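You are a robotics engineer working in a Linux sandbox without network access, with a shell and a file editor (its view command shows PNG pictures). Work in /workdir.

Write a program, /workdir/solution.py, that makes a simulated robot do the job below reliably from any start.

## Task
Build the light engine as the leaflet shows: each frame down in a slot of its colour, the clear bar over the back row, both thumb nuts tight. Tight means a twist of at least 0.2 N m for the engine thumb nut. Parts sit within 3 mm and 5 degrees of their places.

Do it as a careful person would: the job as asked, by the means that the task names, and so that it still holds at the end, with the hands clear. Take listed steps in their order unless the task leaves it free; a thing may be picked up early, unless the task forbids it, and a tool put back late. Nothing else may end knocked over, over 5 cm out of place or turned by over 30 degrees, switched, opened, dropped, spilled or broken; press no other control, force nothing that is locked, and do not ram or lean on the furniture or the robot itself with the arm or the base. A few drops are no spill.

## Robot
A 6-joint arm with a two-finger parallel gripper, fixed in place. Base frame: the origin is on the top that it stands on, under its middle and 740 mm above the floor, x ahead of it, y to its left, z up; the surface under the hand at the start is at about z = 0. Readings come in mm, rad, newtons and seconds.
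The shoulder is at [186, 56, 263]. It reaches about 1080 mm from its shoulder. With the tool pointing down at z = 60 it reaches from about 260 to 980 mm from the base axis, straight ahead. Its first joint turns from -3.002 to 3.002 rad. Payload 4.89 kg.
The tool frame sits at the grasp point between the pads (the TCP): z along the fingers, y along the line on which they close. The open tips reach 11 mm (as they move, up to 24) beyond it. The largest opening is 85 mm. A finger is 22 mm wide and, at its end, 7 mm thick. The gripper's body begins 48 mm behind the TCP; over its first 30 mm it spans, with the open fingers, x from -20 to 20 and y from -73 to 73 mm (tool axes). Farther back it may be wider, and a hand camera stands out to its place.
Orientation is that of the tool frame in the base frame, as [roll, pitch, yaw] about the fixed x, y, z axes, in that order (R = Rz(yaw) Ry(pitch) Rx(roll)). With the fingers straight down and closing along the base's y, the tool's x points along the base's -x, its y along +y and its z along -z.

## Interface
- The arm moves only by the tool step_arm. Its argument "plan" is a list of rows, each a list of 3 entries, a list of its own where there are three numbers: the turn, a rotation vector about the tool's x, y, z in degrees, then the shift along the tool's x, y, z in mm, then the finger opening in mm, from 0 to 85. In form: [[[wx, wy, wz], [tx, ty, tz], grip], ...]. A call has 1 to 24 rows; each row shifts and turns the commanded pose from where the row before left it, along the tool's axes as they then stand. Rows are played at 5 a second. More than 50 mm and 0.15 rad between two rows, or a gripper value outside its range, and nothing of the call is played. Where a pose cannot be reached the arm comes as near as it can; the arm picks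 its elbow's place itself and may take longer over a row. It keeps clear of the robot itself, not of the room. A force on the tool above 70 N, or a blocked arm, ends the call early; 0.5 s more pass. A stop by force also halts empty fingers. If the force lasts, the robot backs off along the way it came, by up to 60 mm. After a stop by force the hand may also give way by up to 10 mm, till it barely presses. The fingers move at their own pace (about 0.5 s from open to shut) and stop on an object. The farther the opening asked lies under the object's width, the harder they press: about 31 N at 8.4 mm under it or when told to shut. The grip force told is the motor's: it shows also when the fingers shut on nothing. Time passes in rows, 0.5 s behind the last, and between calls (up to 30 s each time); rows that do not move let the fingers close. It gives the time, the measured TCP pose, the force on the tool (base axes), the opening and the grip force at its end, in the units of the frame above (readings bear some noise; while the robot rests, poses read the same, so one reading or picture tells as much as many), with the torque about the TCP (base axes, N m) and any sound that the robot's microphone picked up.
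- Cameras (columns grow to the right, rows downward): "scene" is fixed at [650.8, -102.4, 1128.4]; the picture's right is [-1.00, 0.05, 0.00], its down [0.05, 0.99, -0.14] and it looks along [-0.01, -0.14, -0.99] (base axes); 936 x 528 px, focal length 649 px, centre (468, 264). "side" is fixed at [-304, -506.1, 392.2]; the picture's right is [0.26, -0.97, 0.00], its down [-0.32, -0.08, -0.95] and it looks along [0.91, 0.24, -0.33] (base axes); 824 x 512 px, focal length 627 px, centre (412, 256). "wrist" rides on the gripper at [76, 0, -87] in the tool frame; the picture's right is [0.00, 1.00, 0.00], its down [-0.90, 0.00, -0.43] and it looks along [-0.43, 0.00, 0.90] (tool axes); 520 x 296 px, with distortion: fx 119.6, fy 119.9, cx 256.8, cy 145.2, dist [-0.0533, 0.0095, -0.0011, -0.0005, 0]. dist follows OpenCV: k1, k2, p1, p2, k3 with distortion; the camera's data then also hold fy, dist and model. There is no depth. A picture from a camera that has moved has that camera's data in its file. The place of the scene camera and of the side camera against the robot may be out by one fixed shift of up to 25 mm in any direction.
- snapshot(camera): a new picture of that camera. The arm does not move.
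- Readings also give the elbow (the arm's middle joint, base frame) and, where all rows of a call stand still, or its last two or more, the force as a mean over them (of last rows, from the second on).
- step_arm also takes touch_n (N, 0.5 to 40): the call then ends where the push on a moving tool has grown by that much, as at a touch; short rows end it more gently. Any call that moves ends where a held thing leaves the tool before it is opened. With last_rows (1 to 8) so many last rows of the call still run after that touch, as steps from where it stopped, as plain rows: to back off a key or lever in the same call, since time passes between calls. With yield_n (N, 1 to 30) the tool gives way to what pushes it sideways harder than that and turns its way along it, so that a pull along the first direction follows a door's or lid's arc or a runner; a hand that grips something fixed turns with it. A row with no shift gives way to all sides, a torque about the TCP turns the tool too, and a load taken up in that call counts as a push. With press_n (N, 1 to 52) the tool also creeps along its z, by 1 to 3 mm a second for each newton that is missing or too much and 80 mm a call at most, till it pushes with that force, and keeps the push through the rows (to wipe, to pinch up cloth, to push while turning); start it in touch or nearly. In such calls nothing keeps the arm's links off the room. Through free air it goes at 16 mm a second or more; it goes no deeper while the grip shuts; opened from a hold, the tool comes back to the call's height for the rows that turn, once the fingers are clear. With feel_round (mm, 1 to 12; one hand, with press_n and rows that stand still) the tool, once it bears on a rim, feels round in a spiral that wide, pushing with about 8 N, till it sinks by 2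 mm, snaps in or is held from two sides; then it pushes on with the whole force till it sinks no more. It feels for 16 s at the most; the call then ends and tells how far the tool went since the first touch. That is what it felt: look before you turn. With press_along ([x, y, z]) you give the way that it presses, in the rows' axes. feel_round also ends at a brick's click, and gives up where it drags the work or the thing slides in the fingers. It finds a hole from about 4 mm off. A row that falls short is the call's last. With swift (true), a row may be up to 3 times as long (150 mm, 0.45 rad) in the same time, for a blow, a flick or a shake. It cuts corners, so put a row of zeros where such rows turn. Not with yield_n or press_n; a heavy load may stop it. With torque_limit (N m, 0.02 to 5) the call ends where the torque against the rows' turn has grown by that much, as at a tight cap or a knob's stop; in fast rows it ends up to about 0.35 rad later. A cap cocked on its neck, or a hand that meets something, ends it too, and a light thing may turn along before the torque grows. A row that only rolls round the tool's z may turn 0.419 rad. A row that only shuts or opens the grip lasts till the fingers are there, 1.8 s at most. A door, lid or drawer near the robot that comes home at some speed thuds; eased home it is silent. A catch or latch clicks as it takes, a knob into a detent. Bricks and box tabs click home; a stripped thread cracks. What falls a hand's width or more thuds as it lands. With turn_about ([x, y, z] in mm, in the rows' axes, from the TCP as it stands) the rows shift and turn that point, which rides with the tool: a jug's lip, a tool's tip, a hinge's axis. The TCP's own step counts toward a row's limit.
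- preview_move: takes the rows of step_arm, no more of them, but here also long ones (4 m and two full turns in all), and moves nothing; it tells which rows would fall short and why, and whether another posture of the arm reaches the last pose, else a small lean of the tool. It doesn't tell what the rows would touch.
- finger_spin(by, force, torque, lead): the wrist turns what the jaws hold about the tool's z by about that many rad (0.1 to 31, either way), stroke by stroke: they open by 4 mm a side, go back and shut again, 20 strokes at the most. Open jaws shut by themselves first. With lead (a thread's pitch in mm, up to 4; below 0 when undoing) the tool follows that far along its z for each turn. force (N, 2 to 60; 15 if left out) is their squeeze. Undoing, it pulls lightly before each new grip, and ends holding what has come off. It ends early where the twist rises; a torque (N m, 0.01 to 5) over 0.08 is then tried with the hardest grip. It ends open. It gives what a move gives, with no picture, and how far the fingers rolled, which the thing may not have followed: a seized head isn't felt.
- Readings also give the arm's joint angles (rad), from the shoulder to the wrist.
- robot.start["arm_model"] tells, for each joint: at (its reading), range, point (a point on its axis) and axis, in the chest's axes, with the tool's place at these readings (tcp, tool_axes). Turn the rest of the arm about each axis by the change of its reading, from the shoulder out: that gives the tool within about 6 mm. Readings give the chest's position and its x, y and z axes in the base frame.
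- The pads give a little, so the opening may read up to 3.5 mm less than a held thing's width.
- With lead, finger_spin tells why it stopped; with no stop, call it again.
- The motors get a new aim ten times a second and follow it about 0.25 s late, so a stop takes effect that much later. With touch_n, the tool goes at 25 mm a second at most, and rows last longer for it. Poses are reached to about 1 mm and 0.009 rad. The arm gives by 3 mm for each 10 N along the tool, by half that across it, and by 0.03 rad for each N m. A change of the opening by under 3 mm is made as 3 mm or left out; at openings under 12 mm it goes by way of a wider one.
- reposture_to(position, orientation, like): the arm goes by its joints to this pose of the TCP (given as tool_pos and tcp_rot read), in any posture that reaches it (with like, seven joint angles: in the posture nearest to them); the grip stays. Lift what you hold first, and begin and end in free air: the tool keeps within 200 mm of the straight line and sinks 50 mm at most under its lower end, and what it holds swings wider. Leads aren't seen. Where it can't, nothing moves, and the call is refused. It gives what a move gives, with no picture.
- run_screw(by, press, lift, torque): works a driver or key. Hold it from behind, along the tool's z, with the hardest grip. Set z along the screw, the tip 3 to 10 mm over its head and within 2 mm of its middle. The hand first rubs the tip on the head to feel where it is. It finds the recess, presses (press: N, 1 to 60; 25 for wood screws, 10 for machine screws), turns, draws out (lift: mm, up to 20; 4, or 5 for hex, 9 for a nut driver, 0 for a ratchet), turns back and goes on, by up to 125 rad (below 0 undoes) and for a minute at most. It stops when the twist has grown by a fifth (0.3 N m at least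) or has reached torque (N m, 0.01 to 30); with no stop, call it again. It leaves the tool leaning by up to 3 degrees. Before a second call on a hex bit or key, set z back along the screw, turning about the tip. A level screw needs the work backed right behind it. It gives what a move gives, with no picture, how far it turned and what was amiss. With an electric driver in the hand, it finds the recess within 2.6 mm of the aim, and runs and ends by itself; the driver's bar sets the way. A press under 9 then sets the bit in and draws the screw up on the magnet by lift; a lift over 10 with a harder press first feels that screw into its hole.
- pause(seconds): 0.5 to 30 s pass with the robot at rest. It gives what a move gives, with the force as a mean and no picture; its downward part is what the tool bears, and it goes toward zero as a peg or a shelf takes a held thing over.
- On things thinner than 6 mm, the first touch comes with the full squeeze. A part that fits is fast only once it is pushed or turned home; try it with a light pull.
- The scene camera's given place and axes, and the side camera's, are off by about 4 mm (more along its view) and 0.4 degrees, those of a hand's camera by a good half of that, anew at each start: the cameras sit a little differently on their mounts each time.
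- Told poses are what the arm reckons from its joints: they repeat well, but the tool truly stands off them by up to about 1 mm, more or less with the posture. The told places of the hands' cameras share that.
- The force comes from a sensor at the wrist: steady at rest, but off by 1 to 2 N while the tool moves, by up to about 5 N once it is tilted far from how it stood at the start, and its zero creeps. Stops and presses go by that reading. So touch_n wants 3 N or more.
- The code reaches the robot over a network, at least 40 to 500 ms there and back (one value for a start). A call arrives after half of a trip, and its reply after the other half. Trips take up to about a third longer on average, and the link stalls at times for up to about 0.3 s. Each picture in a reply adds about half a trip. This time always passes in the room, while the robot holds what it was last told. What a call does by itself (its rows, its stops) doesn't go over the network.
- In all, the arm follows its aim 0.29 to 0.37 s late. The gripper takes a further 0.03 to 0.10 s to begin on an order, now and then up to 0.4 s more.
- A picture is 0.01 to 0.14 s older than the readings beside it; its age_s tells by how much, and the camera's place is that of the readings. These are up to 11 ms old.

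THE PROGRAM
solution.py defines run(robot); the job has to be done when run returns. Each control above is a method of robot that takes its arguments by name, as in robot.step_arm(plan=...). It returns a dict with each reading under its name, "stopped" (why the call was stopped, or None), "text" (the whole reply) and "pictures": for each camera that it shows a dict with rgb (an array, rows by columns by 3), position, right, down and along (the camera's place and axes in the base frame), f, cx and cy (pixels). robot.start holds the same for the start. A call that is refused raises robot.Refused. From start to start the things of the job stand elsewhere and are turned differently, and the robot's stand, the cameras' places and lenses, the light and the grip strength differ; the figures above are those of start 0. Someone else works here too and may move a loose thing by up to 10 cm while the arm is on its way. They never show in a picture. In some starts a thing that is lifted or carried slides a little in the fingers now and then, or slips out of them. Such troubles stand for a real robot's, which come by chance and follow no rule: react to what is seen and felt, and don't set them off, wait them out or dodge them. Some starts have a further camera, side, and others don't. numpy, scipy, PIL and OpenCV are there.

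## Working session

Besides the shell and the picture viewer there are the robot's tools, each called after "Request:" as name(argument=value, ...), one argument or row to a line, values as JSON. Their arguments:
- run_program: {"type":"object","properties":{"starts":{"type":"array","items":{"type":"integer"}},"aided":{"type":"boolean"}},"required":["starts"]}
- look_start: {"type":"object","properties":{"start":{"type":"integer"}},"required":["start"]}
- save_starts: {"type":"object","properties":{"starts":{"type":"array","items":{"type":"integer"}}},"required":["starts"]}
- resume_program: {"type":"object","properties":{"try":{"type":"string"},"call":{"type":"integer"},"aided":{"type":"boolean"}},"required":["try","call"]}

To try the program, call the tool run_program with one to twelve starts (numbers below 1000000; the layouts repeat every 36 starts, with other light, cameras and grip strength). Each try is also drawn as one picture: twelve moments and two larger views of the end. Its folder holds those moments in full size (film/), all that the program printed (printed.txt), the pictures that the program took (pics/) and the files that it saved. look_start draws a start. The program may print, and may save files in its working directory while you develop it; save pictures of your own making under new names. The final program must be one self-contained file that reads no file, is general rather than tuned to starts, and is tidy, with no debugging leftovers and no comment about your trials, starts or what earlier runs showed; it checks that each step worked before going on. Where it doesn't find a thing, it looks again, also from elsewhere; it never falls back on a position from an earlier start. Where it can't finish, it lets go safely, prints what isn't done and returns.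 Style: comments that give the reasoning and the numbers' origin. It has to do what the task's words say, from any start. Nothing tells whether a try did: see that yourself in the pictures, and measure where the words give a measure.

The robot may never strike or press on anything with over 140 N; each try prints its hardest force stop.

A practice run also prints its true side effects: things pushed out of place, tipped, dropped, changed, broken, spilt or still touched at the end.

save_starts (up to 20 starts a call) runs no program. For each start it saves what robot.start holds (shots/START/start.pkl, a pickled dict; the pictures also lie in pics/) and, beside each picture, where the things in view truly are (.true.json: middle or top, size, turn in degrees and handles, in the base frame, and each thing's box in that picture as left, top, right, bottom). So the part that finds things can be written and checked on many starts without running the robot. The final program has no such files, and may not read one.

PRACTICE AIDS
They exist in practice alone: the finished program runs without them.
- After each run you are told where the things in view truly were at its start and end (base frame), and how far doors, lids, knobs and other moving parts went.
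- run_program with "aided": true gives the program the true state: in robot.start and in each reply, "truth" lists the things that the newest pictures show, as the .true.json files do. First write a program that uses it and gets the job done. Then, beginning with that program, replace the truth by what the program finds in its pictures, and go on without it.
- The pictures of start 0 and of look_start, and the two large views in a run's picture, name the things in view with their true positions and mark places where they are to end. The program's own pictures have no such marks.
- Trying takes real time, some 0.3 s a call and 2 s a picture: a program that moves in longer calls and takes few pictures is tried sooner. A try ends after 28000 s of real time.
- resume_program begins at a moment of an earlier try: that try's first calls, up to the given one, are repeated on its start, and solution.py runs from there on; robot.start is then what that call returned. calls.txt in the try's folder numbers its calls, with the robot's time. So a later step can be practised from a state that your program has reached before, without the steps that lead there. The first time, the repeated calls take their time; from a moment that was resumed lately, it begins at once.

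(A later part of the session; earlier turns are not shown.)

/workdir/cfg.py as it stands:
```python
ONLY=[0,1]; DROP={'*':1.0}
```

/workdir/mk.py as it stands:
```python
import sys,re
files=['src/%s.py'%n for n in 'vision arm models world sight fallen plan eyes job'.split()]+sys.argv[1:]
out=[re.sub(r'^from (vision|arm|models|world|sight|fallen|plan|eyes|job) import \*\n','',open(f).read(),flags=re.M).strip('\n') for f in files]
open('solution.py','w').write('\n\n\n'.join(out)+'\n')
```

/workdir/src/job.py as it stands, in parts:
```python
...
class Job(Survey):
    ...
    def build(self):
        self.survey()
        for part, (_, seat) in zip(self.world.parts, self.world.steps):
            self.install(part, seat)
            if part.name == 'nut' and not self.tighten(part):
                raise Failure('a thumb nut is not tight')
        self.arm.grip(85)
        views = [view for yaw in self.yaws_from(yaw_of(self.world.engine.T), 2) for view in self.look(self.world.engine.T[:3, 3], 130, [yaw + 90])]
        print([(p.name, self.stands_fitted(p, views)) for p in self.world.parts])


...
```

```bash
cd /workdir && cat > lg.sh <<'E'
#!/bin/bash
# lg.sh RUN.START part-index [sed range]: the log of one part's install, short
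d=runs/$(printf %03d ${1%.*})_start${1#*.}
awk -v k="$2" '/^ *> install/{c++} c==k' $d/log.txt | grep -vE "> (refresh|aim|stands_fitted|choose|inspect|pick|place|lower)|< (refresh|aim)" | sed 's/^ *//; s/ step  rows/ r/; s/ t[0-9]* (/ (/; s/  */ /g; s/\[[0-9.]*s\]//' | cut -c1-${W:-170} | sed -n "${3:-p}"
E
chmod +x lg.sh; grep -E "colour|read_racks|fit_rack" runs/023_start3/log.txt | cut -c1-100 | tr '\n' ' ' | sed 's/  */ /g'; echo; ./lg.sh 23.3 1 | grep -vE "^#[0-9]+ (r|VIEW)"; ./lg.sh 23.3 2 | grep -vE "^#[0-9]+ (r|VIEW)"
```

```text
 > read_racks > fit_rack <rack (779.7 -280.7 0.0 y0.0 u0.0)> [Solid Solid Solid Solid Solid Solid Solid Solid < fit_rack [(778.2 -280.0 -0.0 y0.2 u0.0) [Match Match]] [1.3s] = colour [217.7 225.5 213. ] = colour [80.7 65.3 54.7] = colour [68.9 70.5 86.5] = colour [202.9 146.4 157.4] = colour [204.7 182.2 73.7] = colour [216.9 227.5 212.9] = colour [ 79.4 171.2 166.9] > fit_rack <rack (284.6 -268.5 0.0 y-5.0 u0.0)> [Solid Solid Solid Solid Solid Solid Solid Solid < fit_rack [(284.1 -268.0 0.0 y-5.2 u0.0) [Match Match]] [1.0s] = colour [217.7 123.3 62.3] = colour [124. 59. 35.1] = colour [88.2 74.9 63.5] = colour [126.5 92.8 166.1] = colour [93.4 79.1 67.8] = colour [222.8 126.9 63.3] = colour [ 74.9 100.3 57.4] < read_racks None [3.3s] 
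> install <prism (184.8 -284.0 0.0 y95.0 u0.0)> (-52.0 0.0 12.0 y0.0 u0.0)
> advance <prism (184.8 -284.0 0.0 y95.0 u0.0)> (-52.0 0.0 12.0 y0.0 u0.0)
< choose Move(w30 (184.8 -284.0 35.6 y5.0 u180.0) o44 -> (496.9 -270.0 47.6 y90.0 u180.0) o44 engine) 
= presence (183.4 -283.5 0.0 y92.0 u0.0) 2.92
< inspect True 
< choose Move(w30 (183.4 -283.5 35.6 y2.0 u180.0) o44 -> (496.9 -270.0 47.6 y90.0 u180.0) o44 engine) 
#37 step to5 rows12 (183.3 -283.5 35.6 y1.8 u179.8) F [0.1 0.3 0.1] w44.5 
#39 step to15 rows9 (183.8 -284.4 80.2 y1.8 u179.9) F [ 0.1 0.4 -1. ] w30.0 
< pick True 
DROPPED prism (419.0 -301.2 110.1 y71.1 u179.8)
> after_slip 
#42 step to15 rows1 (419.0 -301.3 110.1 y71.0 u180.0) F [-0.5 -0.4 -0.2] w0.0 
< after_slip None 
> advance <prism None> (-52.0 0.0 12.0 y0.0 u0.0)
> search <prism None>
= peaks [[ 350.9 -301.1 10. ] [535.9 -71.1 40. ] [690.9 -76.1 37.3] [ 125.9 -166.1 40. ] [ 880.9 -266.1 10. ] [420.9 -76.1 31.4] [ 460.9 -296.1 22. ] [ 665.9 -186.1 22.1]
> examine <prism None> [ 350.9 -301.1 10. ]
= presence (365.0 -310.7 14.7 y-112.1 u90.0) 1.59
< examine True 
< search None 
< choose Move(w30 (342.7 -300.7 39.1 y155.7 u150.0) o44 -> (335.4 -506.1 24.4 y-180.0 u120.0) o44 None) 
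= presence (364.9 -311.8 14.7 y-113.1 u90.0) 2.02
< inspect True 
< choose Move(w30 (343.0 -300.9 39.1 y153.5 u150.0) o44 -> (335.4 -506.1 24.4 y180.0 u120.0) o44 None) 
#77 step to5 rows12 (342.5 -300.8 39.2 y153.2 u149.8) F [-0.5 -0.5 -0.4] w44.5 
#79 step to15 rows9 (343.2 -300.2 84.5 y153.2 u149.8) F [-0.9 0. -1.3] w30.0 
< pick True 
= aim-nominal [-3.3 -0.3 -0.6] [ 0.1 -0.9 0.1]
#86 step to6 rows9 (332.2 -506.3 42.0 y179.9 u121.3) F [1.4 1. 1.3] w30.0 
#87 step to8 rows16 (332.2 -506.7 26.6 y179.9 u121.2) F [1.4 0.8 2.4] w30.0 STOP 14: TOUCH by as much as was asked; the 
#88 step to8 rows6 (332.5 -506.2 26.5 y-179.8 u120.9) F [1.1 1.6 2.5] w30.0 STOP 4: TOUCH by as much as was asked; the c 
< lower True 
< place True 
< advance None 
> advance <prism (310.9 -506.1 -0.0 y-0.0 u0.0)> (-52.0 0.0 12.0 y0.0 u0.0)
< choose Move(w30 (310.9 -506.1 35.6 y180.0 u180.0) o44 -> (496.9 -270.0 47.6 y-180.0 u180.0) o44 engine) 
= presence (312.3 -506.1 0.0 y0.6 u0.0) 1.78
< inspect True 
< choose Move(w30 (312.3 -506.1 35.6 y-179.4 u180.0) o44 -> (496.9 -270.0 47.6 y-180.0 u180.0) o44 engine) 
#103 step to5 rows12 (312.4 -506.8 35.3 y-179.6 u179.8) F [ 0.1 -0.1 0. ] w44.0 
#105 step to15 rows10 (312.2 -506.1 80.3 y-179.6 u179.7) F [ 0.2 0. -1. ] w30.0 
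< pick True 
= aim-nominal [-0.3 0. 0.3] [ 0. -0. -0.]
#112 step to6 rows7 (495.8 -268.7 60.7 y179.9 u179.9) F [-0.1 -0.3 -0.5] w30.0 
#113 step to8 rows13 (496.6 -270.0 47.3 y179.9 u179.9) F [ 0.5 -0.1 1.4] w30.0 STOP 13: TOUCH by as much as was asked; the 
< lower True 
< place True 
= presence (496.7 -270.1 13.4 y0.2 u0.2) 0.61
< stands_fitted True 
< advance None 
< install None 
RESULT 0 prism ok 90
> install <red (277.6 -339.7 6.0 y-5.3 u0.0)> (-86.0 0.0 12.0 y90.0 u0.0)
> advance <red (277.6 -339.7 6.0 y-5.3 u0.0)> (-86.0 0.0 12.0 y90.0 u0.0)
< choose Move(w36 (277.6 -339.7 57.0 y84.7 u180.0) o50 -> (462.9 -270.0 63.0 y-180.0 u180.0) o50 engine) 
= presence (277.7 -339.4 6.0 y-5.1 u0.0) 1.64
< inspect True 
< choose Move(w36 (277.7 -339.4 57.0 y84.9 u180.0) o50 -> (462.9 -270.0 63.0 y-180.0 u180.0) o50 engine) 
#126 step to5 rows12 (277.9 -339.6 57.4 y84.8 u179.7) F [ 0.1 -0.1 0. ] w50.0 
#128 step to15 rows9 (278.0 -339.9 101.9 y84.8 u179.8) F [ 0. -0.3 -0.7] w36.0 
< pick True 
DROPPED red (448.0 -279.5 112.0 y172.1 u180.0)
> after_slip 
#131 step to15 rows1 (447.7 -279.6 112.0 y172.0 u179.9) F [-0.1 -0.2 -0.1] w0.0 
< after_slip None 
> advance <red None> (-86.0 0.0 12.0 y90.0 u0.0)
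> search <red None>
= peaks [[ 410.9 -356.1 14. ]]
> examine <red None> [ 410.9 -356.1 14. ]
= presence (421.5 -325.8 6.5 y-12.3 u90.0) 2.64
< examine True 
< search None 
< choose Move(w36 (416.2 -350.2 28.5 y77.7 u180.0) o50 -> (310.9 -536.1 25.0 y45.0 u180.0) o50 None) 
= presence (421.6 -325.3 6.5 y-12.3 u90.0) 2.78
< inspect True 
< choose Move(w36 (416.2 -349.7 28.5 y77.7 u180.0) o50 -> (310.9 -536.1 25.0 y45.0 u180.0) o50 None) 
#162 step to5 rows12 (415.6 -349.8 28.0 y77.6 u179.7) F [-0.2 -0.2 0.6] w50.0 
#164 step to15 rows9 (415.4 -349.4 72.9 y77.6 u179.8) F [-0.4 -0.6 -0.1] w36.0 
< pick True 
= aim-nominal [-0.1 0. 0.3] [ 1.3 -1.3 0.1]
#170 step to6 rows9 (311.0 -536.6 42.2 y45.1 u178.2) F [-0.3 0.1 0.4] w36.0 
#171 step to8 rows16 (311.1 -536.9 24.7 y45.1 u178.2) F [ 0.3 -0.2 0.8] w36.0 STOP 16: TOUCH by as much as was asked; the 
< lower True 
< place True 
< advance None 
> advance <red (328.6 -518.5 3.0 y-45.0 u90.0)> (-86.0 0.0 12.0 y90.0 u0.0)
< choose Move(w36 (296.3 -550.8 21.9 y45.0 u120.0) o50 -> (444.0 -270.0 57.7 y-180.0 u150.0) o50 engine) 
= presence (329.2 -519.1 3.0 y-45.1 u90.0) 3.29
< inspect True 
< choose Move(w36 (296.8 -551.3 21.9 y44.9 u120.0) o50 -> (444.0 -270.0 57.7 y-180.0 u150.0) o50 engine) 
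#186 step to5 rows12 (297.1 -551.2 21.7 y44.4 u120.0) F [-0.6 3.6 -1.1] w50.0 
#188 step to15 rows9 (296.6 -551.1 66.1 y44.8 u120.1) F [-0.4 3.7 -1.5] w36.0 
< pick True 
= aim-nominal [-1.2 0.3 0.9] [ 0.1 1.1 -0.3]
#195 step to6 rows5 (443.1 -270.4 84.8 y179.4 u151.0) F [-0.6 0. -0.4] w36.0 
#196 step to8 rows22 (444.3 -270.1 75.3 y179.7 u150.4) F [3. 1.6 1.4] w36.0 STOP 9: TOUCH by as much as was asked; the c 
#197 step to8 rows16 (444.2 -270.2 75.1 y179.7 u150.2) F [2.7 1.6 0.7] w36.0 STOP 4: TOUCH by as much as was asked; the c 
#198 step pr9,fe3 rows2 (445.4 -270.6 58.3 y-179.5 u151.9) F [-0.7 1.1 0.2] w36.0 STOP 2: it sank and bears again, or is held time: 328.6 tool_pos: [445.4, -270.6, 58.3] 
#199 step to8 rows4 (445.4 -270.6 58.3 y-179.5 u151.9) F [-1.1 0.8 0.5] w36.0 STOP 4: TOUCH by as much as was asked; the c 
< lower True 
< place True 
= presence (462.7 -270.2 11.4 y90.0 u0.4) 0.69
< stands_fitted True 
< advance None 
< install None 
RESULT 1 red ok 86
= presence (496.7 -269.9 12.0 y0.1 u0.1) 0.81
< stands_fitted True 
= presence (463.1 -270.1 11.4 y90.0 u0.4) 1.48
< stands_fitted True 
= presence (294.9 -161.3 5.8 y-5.6 u0.3) 2.37
< stands_fitted True 
= presence (779.0 -316.1 5.3 y0.8 u0.3) 2.60
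< stands_fitted True 
= presence (778.3 -351.5 5.5 y-0.8 u0.5) 2.43
< stands_fitted True 
= presence (281.8 -304.8 5.3 y-5.3 u0.6) 2.66
< stands_fitted True 
= presence (287.8 -232.9 5.4 y-4.9 u0.6) 2.62
< stands_fitted True 
= presence (779.4 -243.1 5.2 y-0.2 u0.3) 2.39
< stands_fitted True 
= presence (284.9 -268.6 5.8 y-5.2 u0.3) 2.05
< stands_fitted True 
= presence (275.6 -375.3 5.7 y-4.7 u1.0) 2.48
< stands_fitted True 
= presence (292.0 -197.0 6.0 y-5.0 u0.1) 2.35
< stands_fitted True 
= presence (778.8 -171.5 5.2 y1.1 u0.3) 2.19
< stands_fitted True 
= presence (779.3 -280.1 4.7 y0.3 u0.7) 1.89
< stands_fitted True 
= presence (779.3 -387.0 5.1 y-0.2 u1.2) 1.35
< stands_fitted True 
= presence (779.5 -208.0 5.0 y-0.4 u1.3) 1.72
< stands_fitted True 
= presence (923.7 -496.8 -0.3 y45.9 u0.1) 3.05
< stands_fitted True 
= presence (906.0 -250.5 -0.2 y37.3 u0.4) 2.46
< stands_fitted True 
= presence (619.6 -507.4 0.1 y9.4 u2.1) 3.86
< stands_fitted True 
= presence (142.0 -360.9 -0.6 y-2.0 u0.9) 3.06
< stands_fitted True 
= presence (373.2 -382.1 -0.9 y-1.7 u0.2) 3.44
< stands_fitted True 
```

```bash
cd /workdir && echo "ONLY=range(20); DROP={'*':0.35,'prism':.6,'fan':.6,'lens':.6,'bar':.4,'nut':.4}" > cfg.py; sed -i "s/print(\[(p.name, self.stands_fitted(p, views)) for p in self.world.parts\])/print([p.name for p in self.world.parts if not self.stands_fitted(p, views)])/" src/job.py; python3 mk.py dev.py drop.py cfg.py
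```

```text
(no output)
```

Request:
run_program(
  starts=[0,9,12,14,16,25,10,21],
)

```text
start 0: the program ran to its end; ended at 3142 s after 1447 calls; force stops 0; side effects: none; picture: runs/024_start0/film.png
truly, at the start (base frame, mm): relay lens middle [878.0, -212.0, 26.0], turned -176.0 degrees; red picture panel middle [880.0, -248.0, 31.0], turned -176.0 degrees; fold mirror middle [883.0, -284.0, 26.0], turned -176.0 degrees; purple dichroic mirror middle [885.0, -320.0, 26.0], turned -176.0 degrees; fold mirror middle [888.0, -356.0, 26.0], turned -176.0 degrees; relay lens middle [890.0, -392.0, 26.0], turned -176.0 degrees; green picture panel middle [893.0, -428.0, 31.0], turned -176.0 degrees; lens array middle [369.0, -277.0, 26.0], turned -178.0 degrees; fold mirror middle [371.0, -312.0, 26.0], turned -178.0 degrees; blue picture panel middle [372.0, -348.0, 31.0], turned -178.0 degrees; polarising plate middle [374.0, -384.0, 26.0], turned -178.0 degrees; yellow dichroic mirror middle [375.0, -420.0, 26.0], turned -178.0 degrees; lens array middle [376.0, -456.0, 26.0], turned -178.0 degrees; condenser lens middle [378.0, -492.0, 26.0], turned -178.0 degrees; combining prism middle [1013.0, -264.0, 17.0], turned 180.0 degrees; flanged zoom lens middle [190.0, -468.0, 24.0], turned -112.0 degrees
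truly, at the end (base frame, mm): relay lens middle [690.0, -456.0, 32.0], turned 90.0 degrees; red picture panel middle [686.0, -380.0, 37.0], turned 90.0 degrees; fold mirror middle [576.0, -380.0, 32.0], turned 45.0 degrees; purple dichroic mirror middle [652.0, -456.0, 32.0], turned -136.0 degrees; fold mirror middle [728.0, -380.0, 32.0], turned 135.0 degrees; relay lens middle [728.0, -418.0, 32.0], turned -180.0 degrees; green picture panel middle [652.0, -414.0, 37.0], turned 0.0 degrees; lens array middle [462.0, -456.0, 32.0], turned -90.0 degrees; fold mirror middle [473.0, -409.0, 15.0], turned -76.0 degrees; blue picture panel middle [618.0, -380.0, 37.0], turned 90.0 degrees; polarising plate middle [514.0, -456.0, 32.0], turned -90.0 degrees; yellow dichroic mirror middle [306.0, -619.0, 3.0], turned 180.0 degrees; lens array middle [488.0, -456.0, 32.0], turned -90.0 degrees; condenser lens middle [482.0, -516.0, 18.0], turned -50.0 degrees; combining prism middle [652.0, -380.0, 29.0], turned -180.0 degrees; flanged zoom lens middle [652.0, -316.0, 36.0], turned -180.0 degrees
FAILED 4 the brown part does not go into its place
FAILED 7 the yellow part does not go into its place
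FAILED 11 the teal part does not go into its place
['brown', 'yellow', 'orange', 'teal']

start 9: the program ran to its end; ended at 4741 s after 2064 calls; force stops 1, the hardest at 156 N; side effects: le leaflet on the floor; picture: runs/024_start9/film.png
truly, at the start (base frame, mm): relay lens middle [271.0, -356.0, 26.0], turned 4.0 degrees; red picture panel middle [268.0, -320.0, 31.0], turned 4.0 degrees; fold mirror middle [266.0, -284.0, 26.0], turned 4.0 degrees; purple dichroic mirror middle [263.0, -248.0, 26.0], turned 4.0 degrees; fold mirror middle [260.0, -212.0, 26.0], turned 4.0 degrees; relay lens middle [258.0, -176.0, 26.0], turned 4.0 degrees; green picture panel middle [255.0, -140.0, 31.0], turned 4.0 degrees; lens array middle [818.0, -362.0, 26.0], turned 6.0 degrees; fold mirror middle [814.0, -327.0, 26.0], turned 6.0 degrees; blue picture panel middle [811.0, -291.0, 31.0], turned 6.0 degrees; polarising plate middle [807.0, -255.0, 26.0], turned 6.0 degrees; yellow dichroic mirror middle [804.0, -219.0, 26.0], turned 6.0 degrees; lens array middle [800.0, -183.0, 26.0], turned 6.0 degrees; condenser lens middle [797.0, -147.0, 26.0], turned 6.0 degrees; combining prism middle [431.0, -574.0, 17.0], turned 77.0 degrees; flanged zoom lens middle [909.0, -113.0, 24.0], turned -140.0 degrees
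truly, at the end (base frame, mm): relay lens middle [421.0, -232.0, 32.0], turned 0.0 degrees; red picture panel middle [345.0, -315.0, 25.0], turned 40.0 degrees; fold mirror middle [687.0, -194.0, 32.0], turned 90.0 degrees; purple dichroic mirror middle [498.0, -194.0, 32.0], turned 45.0 degrees; fold mirror middle [586.0, -302.0, 14.0], turned 68.0 degrees; relay lens middle [460.0, -194.0, 32.0], turned 90.0 degrees; green picture panel middle [497.0, -236.0, 37.0], turned -1.0 degrees; lens array middle [641.0, -373.0, 7.0], turned 160.0 degrees; fold mirror middle [422.0, -194.0, 32.0], turned -135.0 degrees; blue picture panel middle [532.0, -270.0, 37.0], turned -90.0 degrees; polarising plate middle [636.0, -194.0, 32.0], turned -90.0 degrees; yellow dichroic mirror middle [573.0, -194.0, 32.0], turned 45.0 degrees; lens array middle [661.0, -194.0, 32.0], turned 90.0 degrees; condenser lens middle [586.0, -222.0, 23.0], turned -177.0 degrees; combining prism middle [498.0, -270.0, 29.0], turned 90.0 degrees; flanged zoom lens middle [497.0, -334.0, 36.0], turned 0.0 degrees
FAILED 1 the red part is not to be found
FAILED 5 the brown part does not go into its place
FAILED 6 the brown part does not go into its place
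FAILED 11 the teal part does not go into its place
FAILED 19 the nut part does not go into its place
['red', 'brown', 'brown', 'brown', 'orange', 'teal', 'pink', 'nut']

start 12: the program ran to its end; ended at 5349 s after 2254 calls; force stops 1, the hardest at 70 N; side effects: none; picture: runs/024_start12/film.png
truly, at the start (base frame, mm): relay lens middle [247.0, -410.0, 26.0], turned 20.0 degrees; red picture panel middle [235.0, -376.0, 31.0], turned 20.0 degrees; fold mirror middle [223.0, -342.0, 26.0], turned 20.0 degrees; purple dichroic mirror middle [211.0, -308.0, 26.0], turned 20.0 degrees; fold mirror middle [199.0, -274.0, 26.0], turned 20.0 degrees; relay lens middle [187.0, -240.0, 26.0], turned 20.0 degrees; green picture panel middle [175.0, -206.0, 31.0], turned 20.0 degrees; lens array middle [749.0, -402.0, 26.0], turned 1.0 degrees; fold mirror middle [748.0, -366.0, 26.0], turned 1.0 degrees; blue picture panel middle [748.0, -330.0, 31.0], turned 1.0 degrees; polarising plate middle [747.0, -294.0, 26.0], turned 1.0 degrees; yellow dichroic mirror middle [746.0, -258.0, 26.0], turned 1.0 degrees; lens array middle [745.0, -222.0, 26.0], turned 1.0 degrees; condenser lens middle [744.0, -186.0, 26.0], turned 1.0 degrees; combining prism middle [146.0, -485.0, 17.0], turned 37.0 degrees; flanged zoom lens middle [902.0, -254.0, 24.0], turned 91.0 degrees
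truly, at the end (base frame, mm): relay lens middle [372.0, -232.0, 32.0], turned 1.0 degrees; red picture panel middle [414.0, -271.0, 37.0], turned 90.0 degrees; fold mirror middle [372.0, -270.0, 32.0], turned 135.0 degrees; purple dichroic mirror middle [447.0, -222.0, 32.0], turned -167.0 degrees; fold mirror middle [443.0, -668.0, 3.0], turned -174.0 degrees; relay lens middle [410.0, -194.0, 32.0], turned 90.0 degrees; green picture panel middle [200.0, -559.0, 3.0], turned 90.0 degrees; lens array middle [780.0, -458.0, 3.0], turned 8.0 degrees; fold mirror middle [372.0, -194.0, 32.0], turned 45.0 degrees; blue picture panel middle [482.0, -277.0, 48.0], turned -90.0 degrees; polarising plate middle [586.0, -194.0, 32.0], turned 90.0 degrees; yellow dichroic mirror middle [524.0, -194.0, 32.0], turned 45.0 degrees; lens array middle [612.0, -194.0, 32.0], turned -90.0 degrees; condenser lens middle [560.0, -194.0, 32.0], turned -89.0 degrees; combining prism middle [448.0, -270.0, 29.0], turned 90.0 degrees; flanged zoom lens middle [448.0, -334.0, 36.0], turned 0.0 degrees
FAILED 2 the green part does not go into its place
FAILED 6 the brown part does not go into its place
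FAILED 8 the purple part does not go into its place
FAILED 14 the white part does not go into its place
FAILED 17 the bar part does not go into its place
['green', 'brown', 'purple', 'white', 'bar']

start 14: the program ran to its end; ended at 3135 s after 1774 calls; force stops 0; side effects: none; picture: runs/024_start14/film.png
truly, at the start (base frame, mm): relay lens middle [199.0, -374.0, 26.0], turned -11.0 degrees; red picture panel middle [206.0, -338.0, 31.0], turned -11.0 degrees; fold mirror middle [213.0, -303.0, 26.0], turned -11.0 degrees; purple dichroic mirror middle [220.0, -268.0, 26.0], turned -11.0 degrees; fold mirror middle [227.0, -232.0, 26.0], turned -11.0 degrees; relay lens middle [234.0, -197.0, 26.0], turned -11.0 degrees; green picture panel middle [241.0, -162.0, 31.0], turned -11.0 degrees; lens array middle [736.0, -363.0, 26.0], turned -14.0 degrees; fold mirror middle [745.0, -328.0, 26.0], turned -14.0 degrees; blue picture panel middle [754.0, -293.0, 31.0], turned -14.0 degrees; polarising plate middle [762.0, -258.0, 26.0], turned -14.0 degrees; yellow dichroic mirror middle [771.0, -223.0, 26.0], turned -14.0 degrees; lens array middle [780.0, -188.0, 26.0], turned -14.0 degrees; condenser lens middle [789.0, -153.0, 26.0], turned -14.0 degrees; combining prism middle [235.0, -97.0, 17.0], turned -9.0 degrees; flanged zoom lens middle [575.0, -92.0, 24.0], turned 80.0 degrees
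truly, at the end (base frame, mm): relay lens middle [410.0, -144.0, 32.0], turned 90.0 degrees; red picture panel middle [414.0, -220.0, 37.0], turned 90.0 degrees; fold mirror middle [524.0, -220.0, 32.0], turned 45.0 degrees; purple dichroic mirror middle [448.0, -144.0, 32.0], turned 46.0 degrees; fold mirror middle [226.0, -232.0, 26.0], turned -11.0 degrees; relay lens middle [372.0, -182.0, 32.0], turned 0.0 degrees; green picture panel middle [448.0, -186.0, 37.0], turned -179.0 degrees; lens array middle [649.0, -158.0, 30.0], turned 17.0 degrees; fold mirror middle [372.0, -144.0, 32.0], turned 45.0 degrees; blue picture panel middle [482.0, -220.0, 37.0], turned -90.0 degrees; polarising plate middle [586.0, -144.0, 32.0], turned 90.0 degrees; yellow dichroic mirror middle [831.0, -28.0, 3.0], turned -90.0 degrees; lens array middle [612.0, -144.0, 32.0], turned -90.0 degrees; condenser lens middle [560.0, -144.0, 32.0], turned -90.0 degrees; combining prism middle [448.0, -220.0, 29.0], turned 0.0 degrees; flanged zoom lens middle [448.0, -285.0, 35.0], turned -180.0 degrees
FAILED 5 the brown part does not go into its place
FAILED 7 the yellow part does not go into its place
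FAILED 14 the white part does not go into its place
FAILED 17 the bar part does not go into its place
['brown', 'yellow', 'white', 'bar']

start 16: the program ran to its end; ended at 1856 s after 891 calls; force stops 0; side effects: none; picture: runs/024_start16/film.png
truly, at the start (base frame, mm): relay lens middle [263.0, -376.0, 26.0], turned -1.0 degrees; red picture panel middle [264.0, -340.0, 31.0], turned -1.0 degrees; fold mirror middle [265.0, -304.0, 26.0], turned -1.0 degrees; purple dichroic mirror middle [266.0, -268.0, 26.0], turned -1.0 degrees; fold mirror middle [266.0, -232.0, 26.0], turned -1.0 degrees; relay lens middle [267.0, -196.0, 26.0], turned -1.0 degrees; green picture panel middle [268.0, -160.0, 31.0], turned -1.0 degrees; lens array middle [727.0, -368.0, 26.0], turned -5.0 degrees; fold mirror middle [730.0, -332.0, 26.0], turned -5.0 degrees; blue picture panel middle [733.0, -296.0, 31.0], turned -5.0 degrees; polarising plate middle [736.0, -260.0, 26.0], turned -5.0 degrees; yellow dichroic mirror middle [739.0, -224.0, 26.0], turned -5.0 degrees; lens array middle [742.0, -189.0, 26.0], turned -5.0 degrees; condenser lens middle [745.0, -153.0, 26.0], turned -5.0 degrees; combining prism middle [61.0, -253.0, 17.0], turned 8.0 degrees; flanged zoom lens middle [839.0, -200.0, 24.0], turned -98.0 degrees
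truly, at the end (base frame, mm): relay lens middle [372.0, -232.0, 32.0], turned 0.0 degrees; red picture panel middle [414.0, -270.0, 37.0], turned 90.0 degrees; fold mirror middle [372.0, -270.0, 32.0], turned -45.0 degrees; purple dichroic mirror middle [448.0, -194.0, 32.0], turned -135.0 degrees; fold mirror middle [524.0, -270.0, 32.0], turned -135.0 degrees; relay lens middle [410.0, -194.0, 32.0], turned 90.0 degrees; green picture panel middle [448.0, -236.0, 37.0], turned 0.0 degrees; lens array middle [612.0, -194.0, 32.0], turned 90.0 degrees; fold mirror middle [372.0, -194.0, 32.0], turned 45.0 degrees; blue picture panel middle [482.0, -270.0, 37.0], turned -90.0 degrees; polarising plate middle [586.0, -194.0, 32.0], turned -90.0 degrees; yellow dichroic mirror middle [524.0, -194.0, 32.0], turned -135.0 degrees; lens array middle [638.0, -194.0, 32.0], turned -90.0 degrees; condenser lens middle [560.0, -194.0, 32.0], turned -90.0 degrees; combining prism middle [61.0, -253.0, 17.0], turned 8.0 degrees; flanged zoom lens middle [449.0, -334.0, 36.0], turned 1.0 degrees
FAILED 0 the prism part does not go into its place
['prism', 'brown', 'orange', 'pink']

start 25: the program crashed; ended at 3111 s after 1735 calls; force stops 0; side effects: none; picture: runs/024_start25/film.png
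truly, at the start (base frame, mm): relay lens middle [881.0, -308.0, 26.0], turned -178.0 degrees; red picture panel middle [883.0, -344.0, 31.0], turned -178.0 degrees; fold mirror middle [884.0, -380.0, 26.0], turned -178.0 degrees; purple dichroic mirror middle [886.0, -416.0, 26.0], turned -178.0 degrees; fold mirror middle [887.0, -452.0, 26.0], turned -178.0 degrees; relay lens middle [889.0, -488.0, 26.0], turned -178.0 degrees; green picture panel middle [890.0, -524.0, 31.0], turned -178.0 degrees; lens array middle [359.0, -188.0, 26.0], turned 166.0 degrees; fold mirror middle [350.0, -223.0, 26.0], turned 166.0 degrees; blue picture panel middle [341.0, -258.0, 31.0], turned 166.0 degrees; polarising plate middle [332.0, -293.0, 26.0], turned 166.0 degrees; yellow dichroic mirror middle [323.0, -328.0, 26.0], turned 166.0 degrees; lens array middle [314.0, -362.0, 26.0], turned 166.0 degrees; condenser lens middle [305.0, -397.0, 26.0], turned 166.0 degrees; combining prism middle [817.0, -308.0, 17.0], turned 101.0 degrees; flanged zoom lens middle [272.0, -570.0, 24.0], turned 16.0 degrees
truly, at the end (base frame, mm): relay lens middle [690.0, -456.0, 32.0], turned 89.0 degrees; red picture panel middle [686.0, -380.0, 37.0], turned 89.0 degrees; fold mirror middle [576.0, -380.0, 32.0], turned -135.0 degrees; purple dichroic mirror middle [652.0, -456.0, 32.0], turned -135.0 degrees; fold mirror middle [728.0, -380.0, 32.0], turned 135.0 degrees; relay lens middle [728.0, -418.0, 32.0], turned 180.0 degrees; green picture panel middle [652.0, -414.0, 37.0], turned 0.0 degrees; lens array middle [358.0, -189.0, 26.0], turned -14.0 degrees; fold mirror middle [745.0, -366.0, 27.0], turned 47.0 degrees; blue picture panel middle [618.0, -380.0, 37.0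], turned 90.0 degrees; polarising plate middle [514.0, -456.0, 32.0], turned 90.0 degrees; yellow dichroic mirror middle [576.0, -456.0, 32.0], turned -135.0 degrees; lens array middle [314.0, -362.0, 26.0], turned 166.0 degrees; condenser lens middle [540.0, -456.0, 32.0], turned -90.0 degrees; combining prism middle [652.0, -380.0, 29.0], turned 90.0 degrees; flanged zoom lens middle [272.0, -570.0, 24.0], turned 16.0 degrees
FAILED 4 the brown part does not go into its place
FAILED 13 the white part does not go into its place
Traceback (most recent call last):
  File "solution.py", line 2001, in run
    _run(_Spy(robot))
    ~~~~^^^^^^^^^^^^^
  File "solution.py", line 1909, in run
    job.build()
    ~~~~~~~~~^^
  File "solution.py", line 1898, in build
    self.install(part, seat)
    ~~~~~~~~~~~~^^^^^^^^^^^^
  File "solution.py", line 2033, in _install2
    _install(self, part, seat)
    ~~~~~~~~^^^^^^^^^^^^^^^^^^
  File "solution.py", line 1941, in g
    try: r = f(*a, **k)
             ~^^^^^^^^^
  File "solution.py", line 1867, in install
    self.advance(part, seat)
    ~~~~~~~~~~~~^^^^^^^^^^^^
  File "solution.py", line 1941, in g
    try: r = f(*a, **k)
             ~^^^^^^^^^
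  File "solution.py", line 1850, in advance
    if move and not self.inspect(part, move):
                    ~~~~~~~~~~~~^^^^^^^^^^^^
  File "solution.py", line 1941, in g
    try: r = f(*a, **k)
             ~^^^^^^^^^
  File "solution.py", line 1703, in inspect
    self.settle_rack(part.rack, [view])
    ~~~~~~~~~~~~~~~~^^^^^^^^^^^^^^^^^^^
  File "solution.py", line 1599, in settle_rack
    world.move_rack(rack, fit(views, others, world.loaded(rack), rack.T, (3, 3, 0, 0, 0, 1), softs=(2, 1, 0.5))[0])
                                             ~~~~~~~~~~~~^^^^^^
  File "solution.py", line 675, in loaded
    return holder.solids + [s for p in self.load_of(holder) for s in placed(inv(holder.T) @ p.T, p.solids)]
                                                                            ~~~~~~~~~~~~~~^~~~~
ValueError: matmul: Input operand 1 does not have enough dimensions (has 0, gufunc core with signature (n?,k),(k,m?)->(n?,m?) requires 1)

start 10: the program ran to its end; ended at 3643 s after 2211 calls; force stops 0; side effects: none; picture: runs/024_start10/film.png
truly, at the start (base frame, mm): relay lens middle [330.0, -452.0, 26.0], turned 5.0 degrees; red picture panel middle [326.0, -416.0, 31.0], turned 5.0 degrees; fold mirror middle [323.0, -380.0, 26.0], turned 5.0 degrees; purple dichroic mirror middle [320.0, -344.0, 26.0], turned 5.0 degrees; fold mirror middle [316.0, -308.0, 26.0], turned 5.0 degrees; relay lens middle [313.0, -273.0, 26.0], turned 5.0 degrees; green picture panel middle [310.0, -237.0, 31.0], turned 5.0 degrees; lens array middle [869.0, -426.0, 26.0], turned 22.0 degrees; fold mirror middle [856.0, -393.0, 26.0], turned 22.0 degrees; blue picture panel middle [842.0, -359.0, 31.0], turned 22.0 degrees; polarising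 plate middle [829.0, -326.0, 26.0], turned 22.0 degrees; yellow dichroic mirror middle [816.0, -293.0, 26.0], turned 22.0 degrees; lens array middle [802.0, -259.0, 26.0], turned 22.0 degrees; condenser lens middle [789.0, -226.0, 26.0], turned 22.0 degrees; combining prism middle [163.0, -360.0, 17.0], turned 125.0 degrees; flanged zoom lens middle [1023.0, -217.0, 24.0], turned 86.0 degrees
truly, at the end (base frame, mm): relay lens middle [422.0, -232.0, 32.0], turned 0.0 degrees; red picture panel middle [464.0, -270.0, 37.0], turned 90.0 degrees; fold mirror middle [393.0, -311.0, 13.0], turned -37.0 degrees; purple dichroic mirror middle [166.0, -383.0, 3.0], turned -45.0 degrees; fold mirror middle [515.0, -333.0, 15.0], turned -109.0 degrees; relay lens middle [462.0, -194.0, 40.0], turned 80.0 degrees; green picture panel middle [498.0, -236.0, 37.0], turned -180.0 degrees; lens array middle [662.0, -194.0, 32.0], turned 90.0 degrees; fold mirror middle [422.0, -194.0, 32.0], turned 45.0 degrees; blue picture panel middle [532.0, -270.0, 37.0], turned 89.0 degrees; polarising plate middle [499.0, -631.0, 3.0], turned 41.0 degrees; yellow dichroic mirror middle [574.0, -194.0, 32.0], turned 45.0 degrees; lens array middle [319.0, -326.0, 21.0], turned 10.0 degrees; condenser lens middle [610.0, -194.0, 32.0], turned 90.0 degrees; combining prism middle [498.0, -270.0, 29.0], turned 0.0 degrees; flanged zoom lens middle [498.0, -334.0, 38.0], turned 0.0 degrees
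FAILED 5 the brown part does not go into its place
FAILED 6 the brown part does not go into its place
FAILED 8 the purple part does not go into its place
FAILED 12 the pink part does not go into its place
FAILED 14 the white part does not go into its place
['brown', 'brown', 'brown', 'purple', 'orange', 'pink', 'white', 'bar']

start 21: the program ran to its end; ended at 1286 s after 677 calls; force stops 0; side effects: none; picture: runs/024_start21/film.png
truly, at the start (base frame, mm): relay lens middle [384.0, -340.0, 26.0], turned 23.0 degrees; red picture panel middle [371.0, -307.0, 31.0], turned 23.0 degrees; fold mirror middle [357.0, -274.0, 26.0], turned 23.0 degrees; purple dichroic mirror middle [343.0, -240.0, 26.0], turned 23.0 degrees; fold mirror middle [329.0, -207.0, 26.0], turned 23.0 degrees; relay lens middle [316.0, -174.0, 26.0], turned 23.0 degrees; green picture panel middle [302.0, -141.0, 31.0], turned 23.0 degrees; lens array middle [867.0, -370.0, 26.0], turned 2.0 degrees; fold mirror middle [865.0, -334.0, 26.0], turned 2.0 degrees; blue picture panel middle [864.0, -298.0, 31.0], turned 2.0 degrees; polarising plate middle [862.0, -262.0, 26.0], turned 2.0 degrees; yellow dichroic mirror middle [861.0, -226.0, 26.0], turned 2.0 degrees; lens array middle [859.0, -190.0, 26.0], turned 2.0 degrees; condenser lens middle [858.0, -154.0, 26.0], turned 2.0 degrees; combining prism middle [546.0, -433.0, 17.0], turned 14.0 degrees; flanged zoom lens middle [1018.0, -167.0, 24.0], turned -20.0 degrees
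truly, at the end (base frame, mm): relay lens middle [471.0, -181.0, 32.0], turned 0.0 degrees; red picture panel middle [513.0, -220.0, 37.0], turned 90.0 degrees; fold mirror middle [471.0, -220.0, 32.0], turned -45.0 degrees; purple dichroic mirror middle [547.0, -144.0, 32.0], turned 45.0 degrees; fold mirror middle [623.0, -220.0, 32.0], turned 45.0 degrees; relay lens middle [509.0, -143.0, 32.0], turned 90.0 degrees; green picture panel middle [547.0, -186.0, 37.0], turned 0.0 degrees; lens array middle [711.0, -143.0, 32.0], turned 89.0 degrees; fold mirror middle [471.0, -143.0, 32.0], turned 45.0 degrees; blue picture panel middle [581.0, -219.0, 37.0], turned -90.0 degrees; polarising plate middle [685.0, -144.0, 32.0], turned 90.0 degrees; yellow dichroic mirror middle [623.0, -144.0, 32.0], turned 45.0 degrees; lens array middle [737.0, -143.0, 32.0], turned 90.0 degrees; condenser lens middle [659.0, -144.0, 32.0], turned -90.0 degrees; combining prism middle [547.0, -220.0, 29.0], turned 0.0 degrees; flanged zoom lens middle [547.0, -283.0, 36.0], turned 0.0 degrees
['brown', 'orange', 'teal', 'pink']
```

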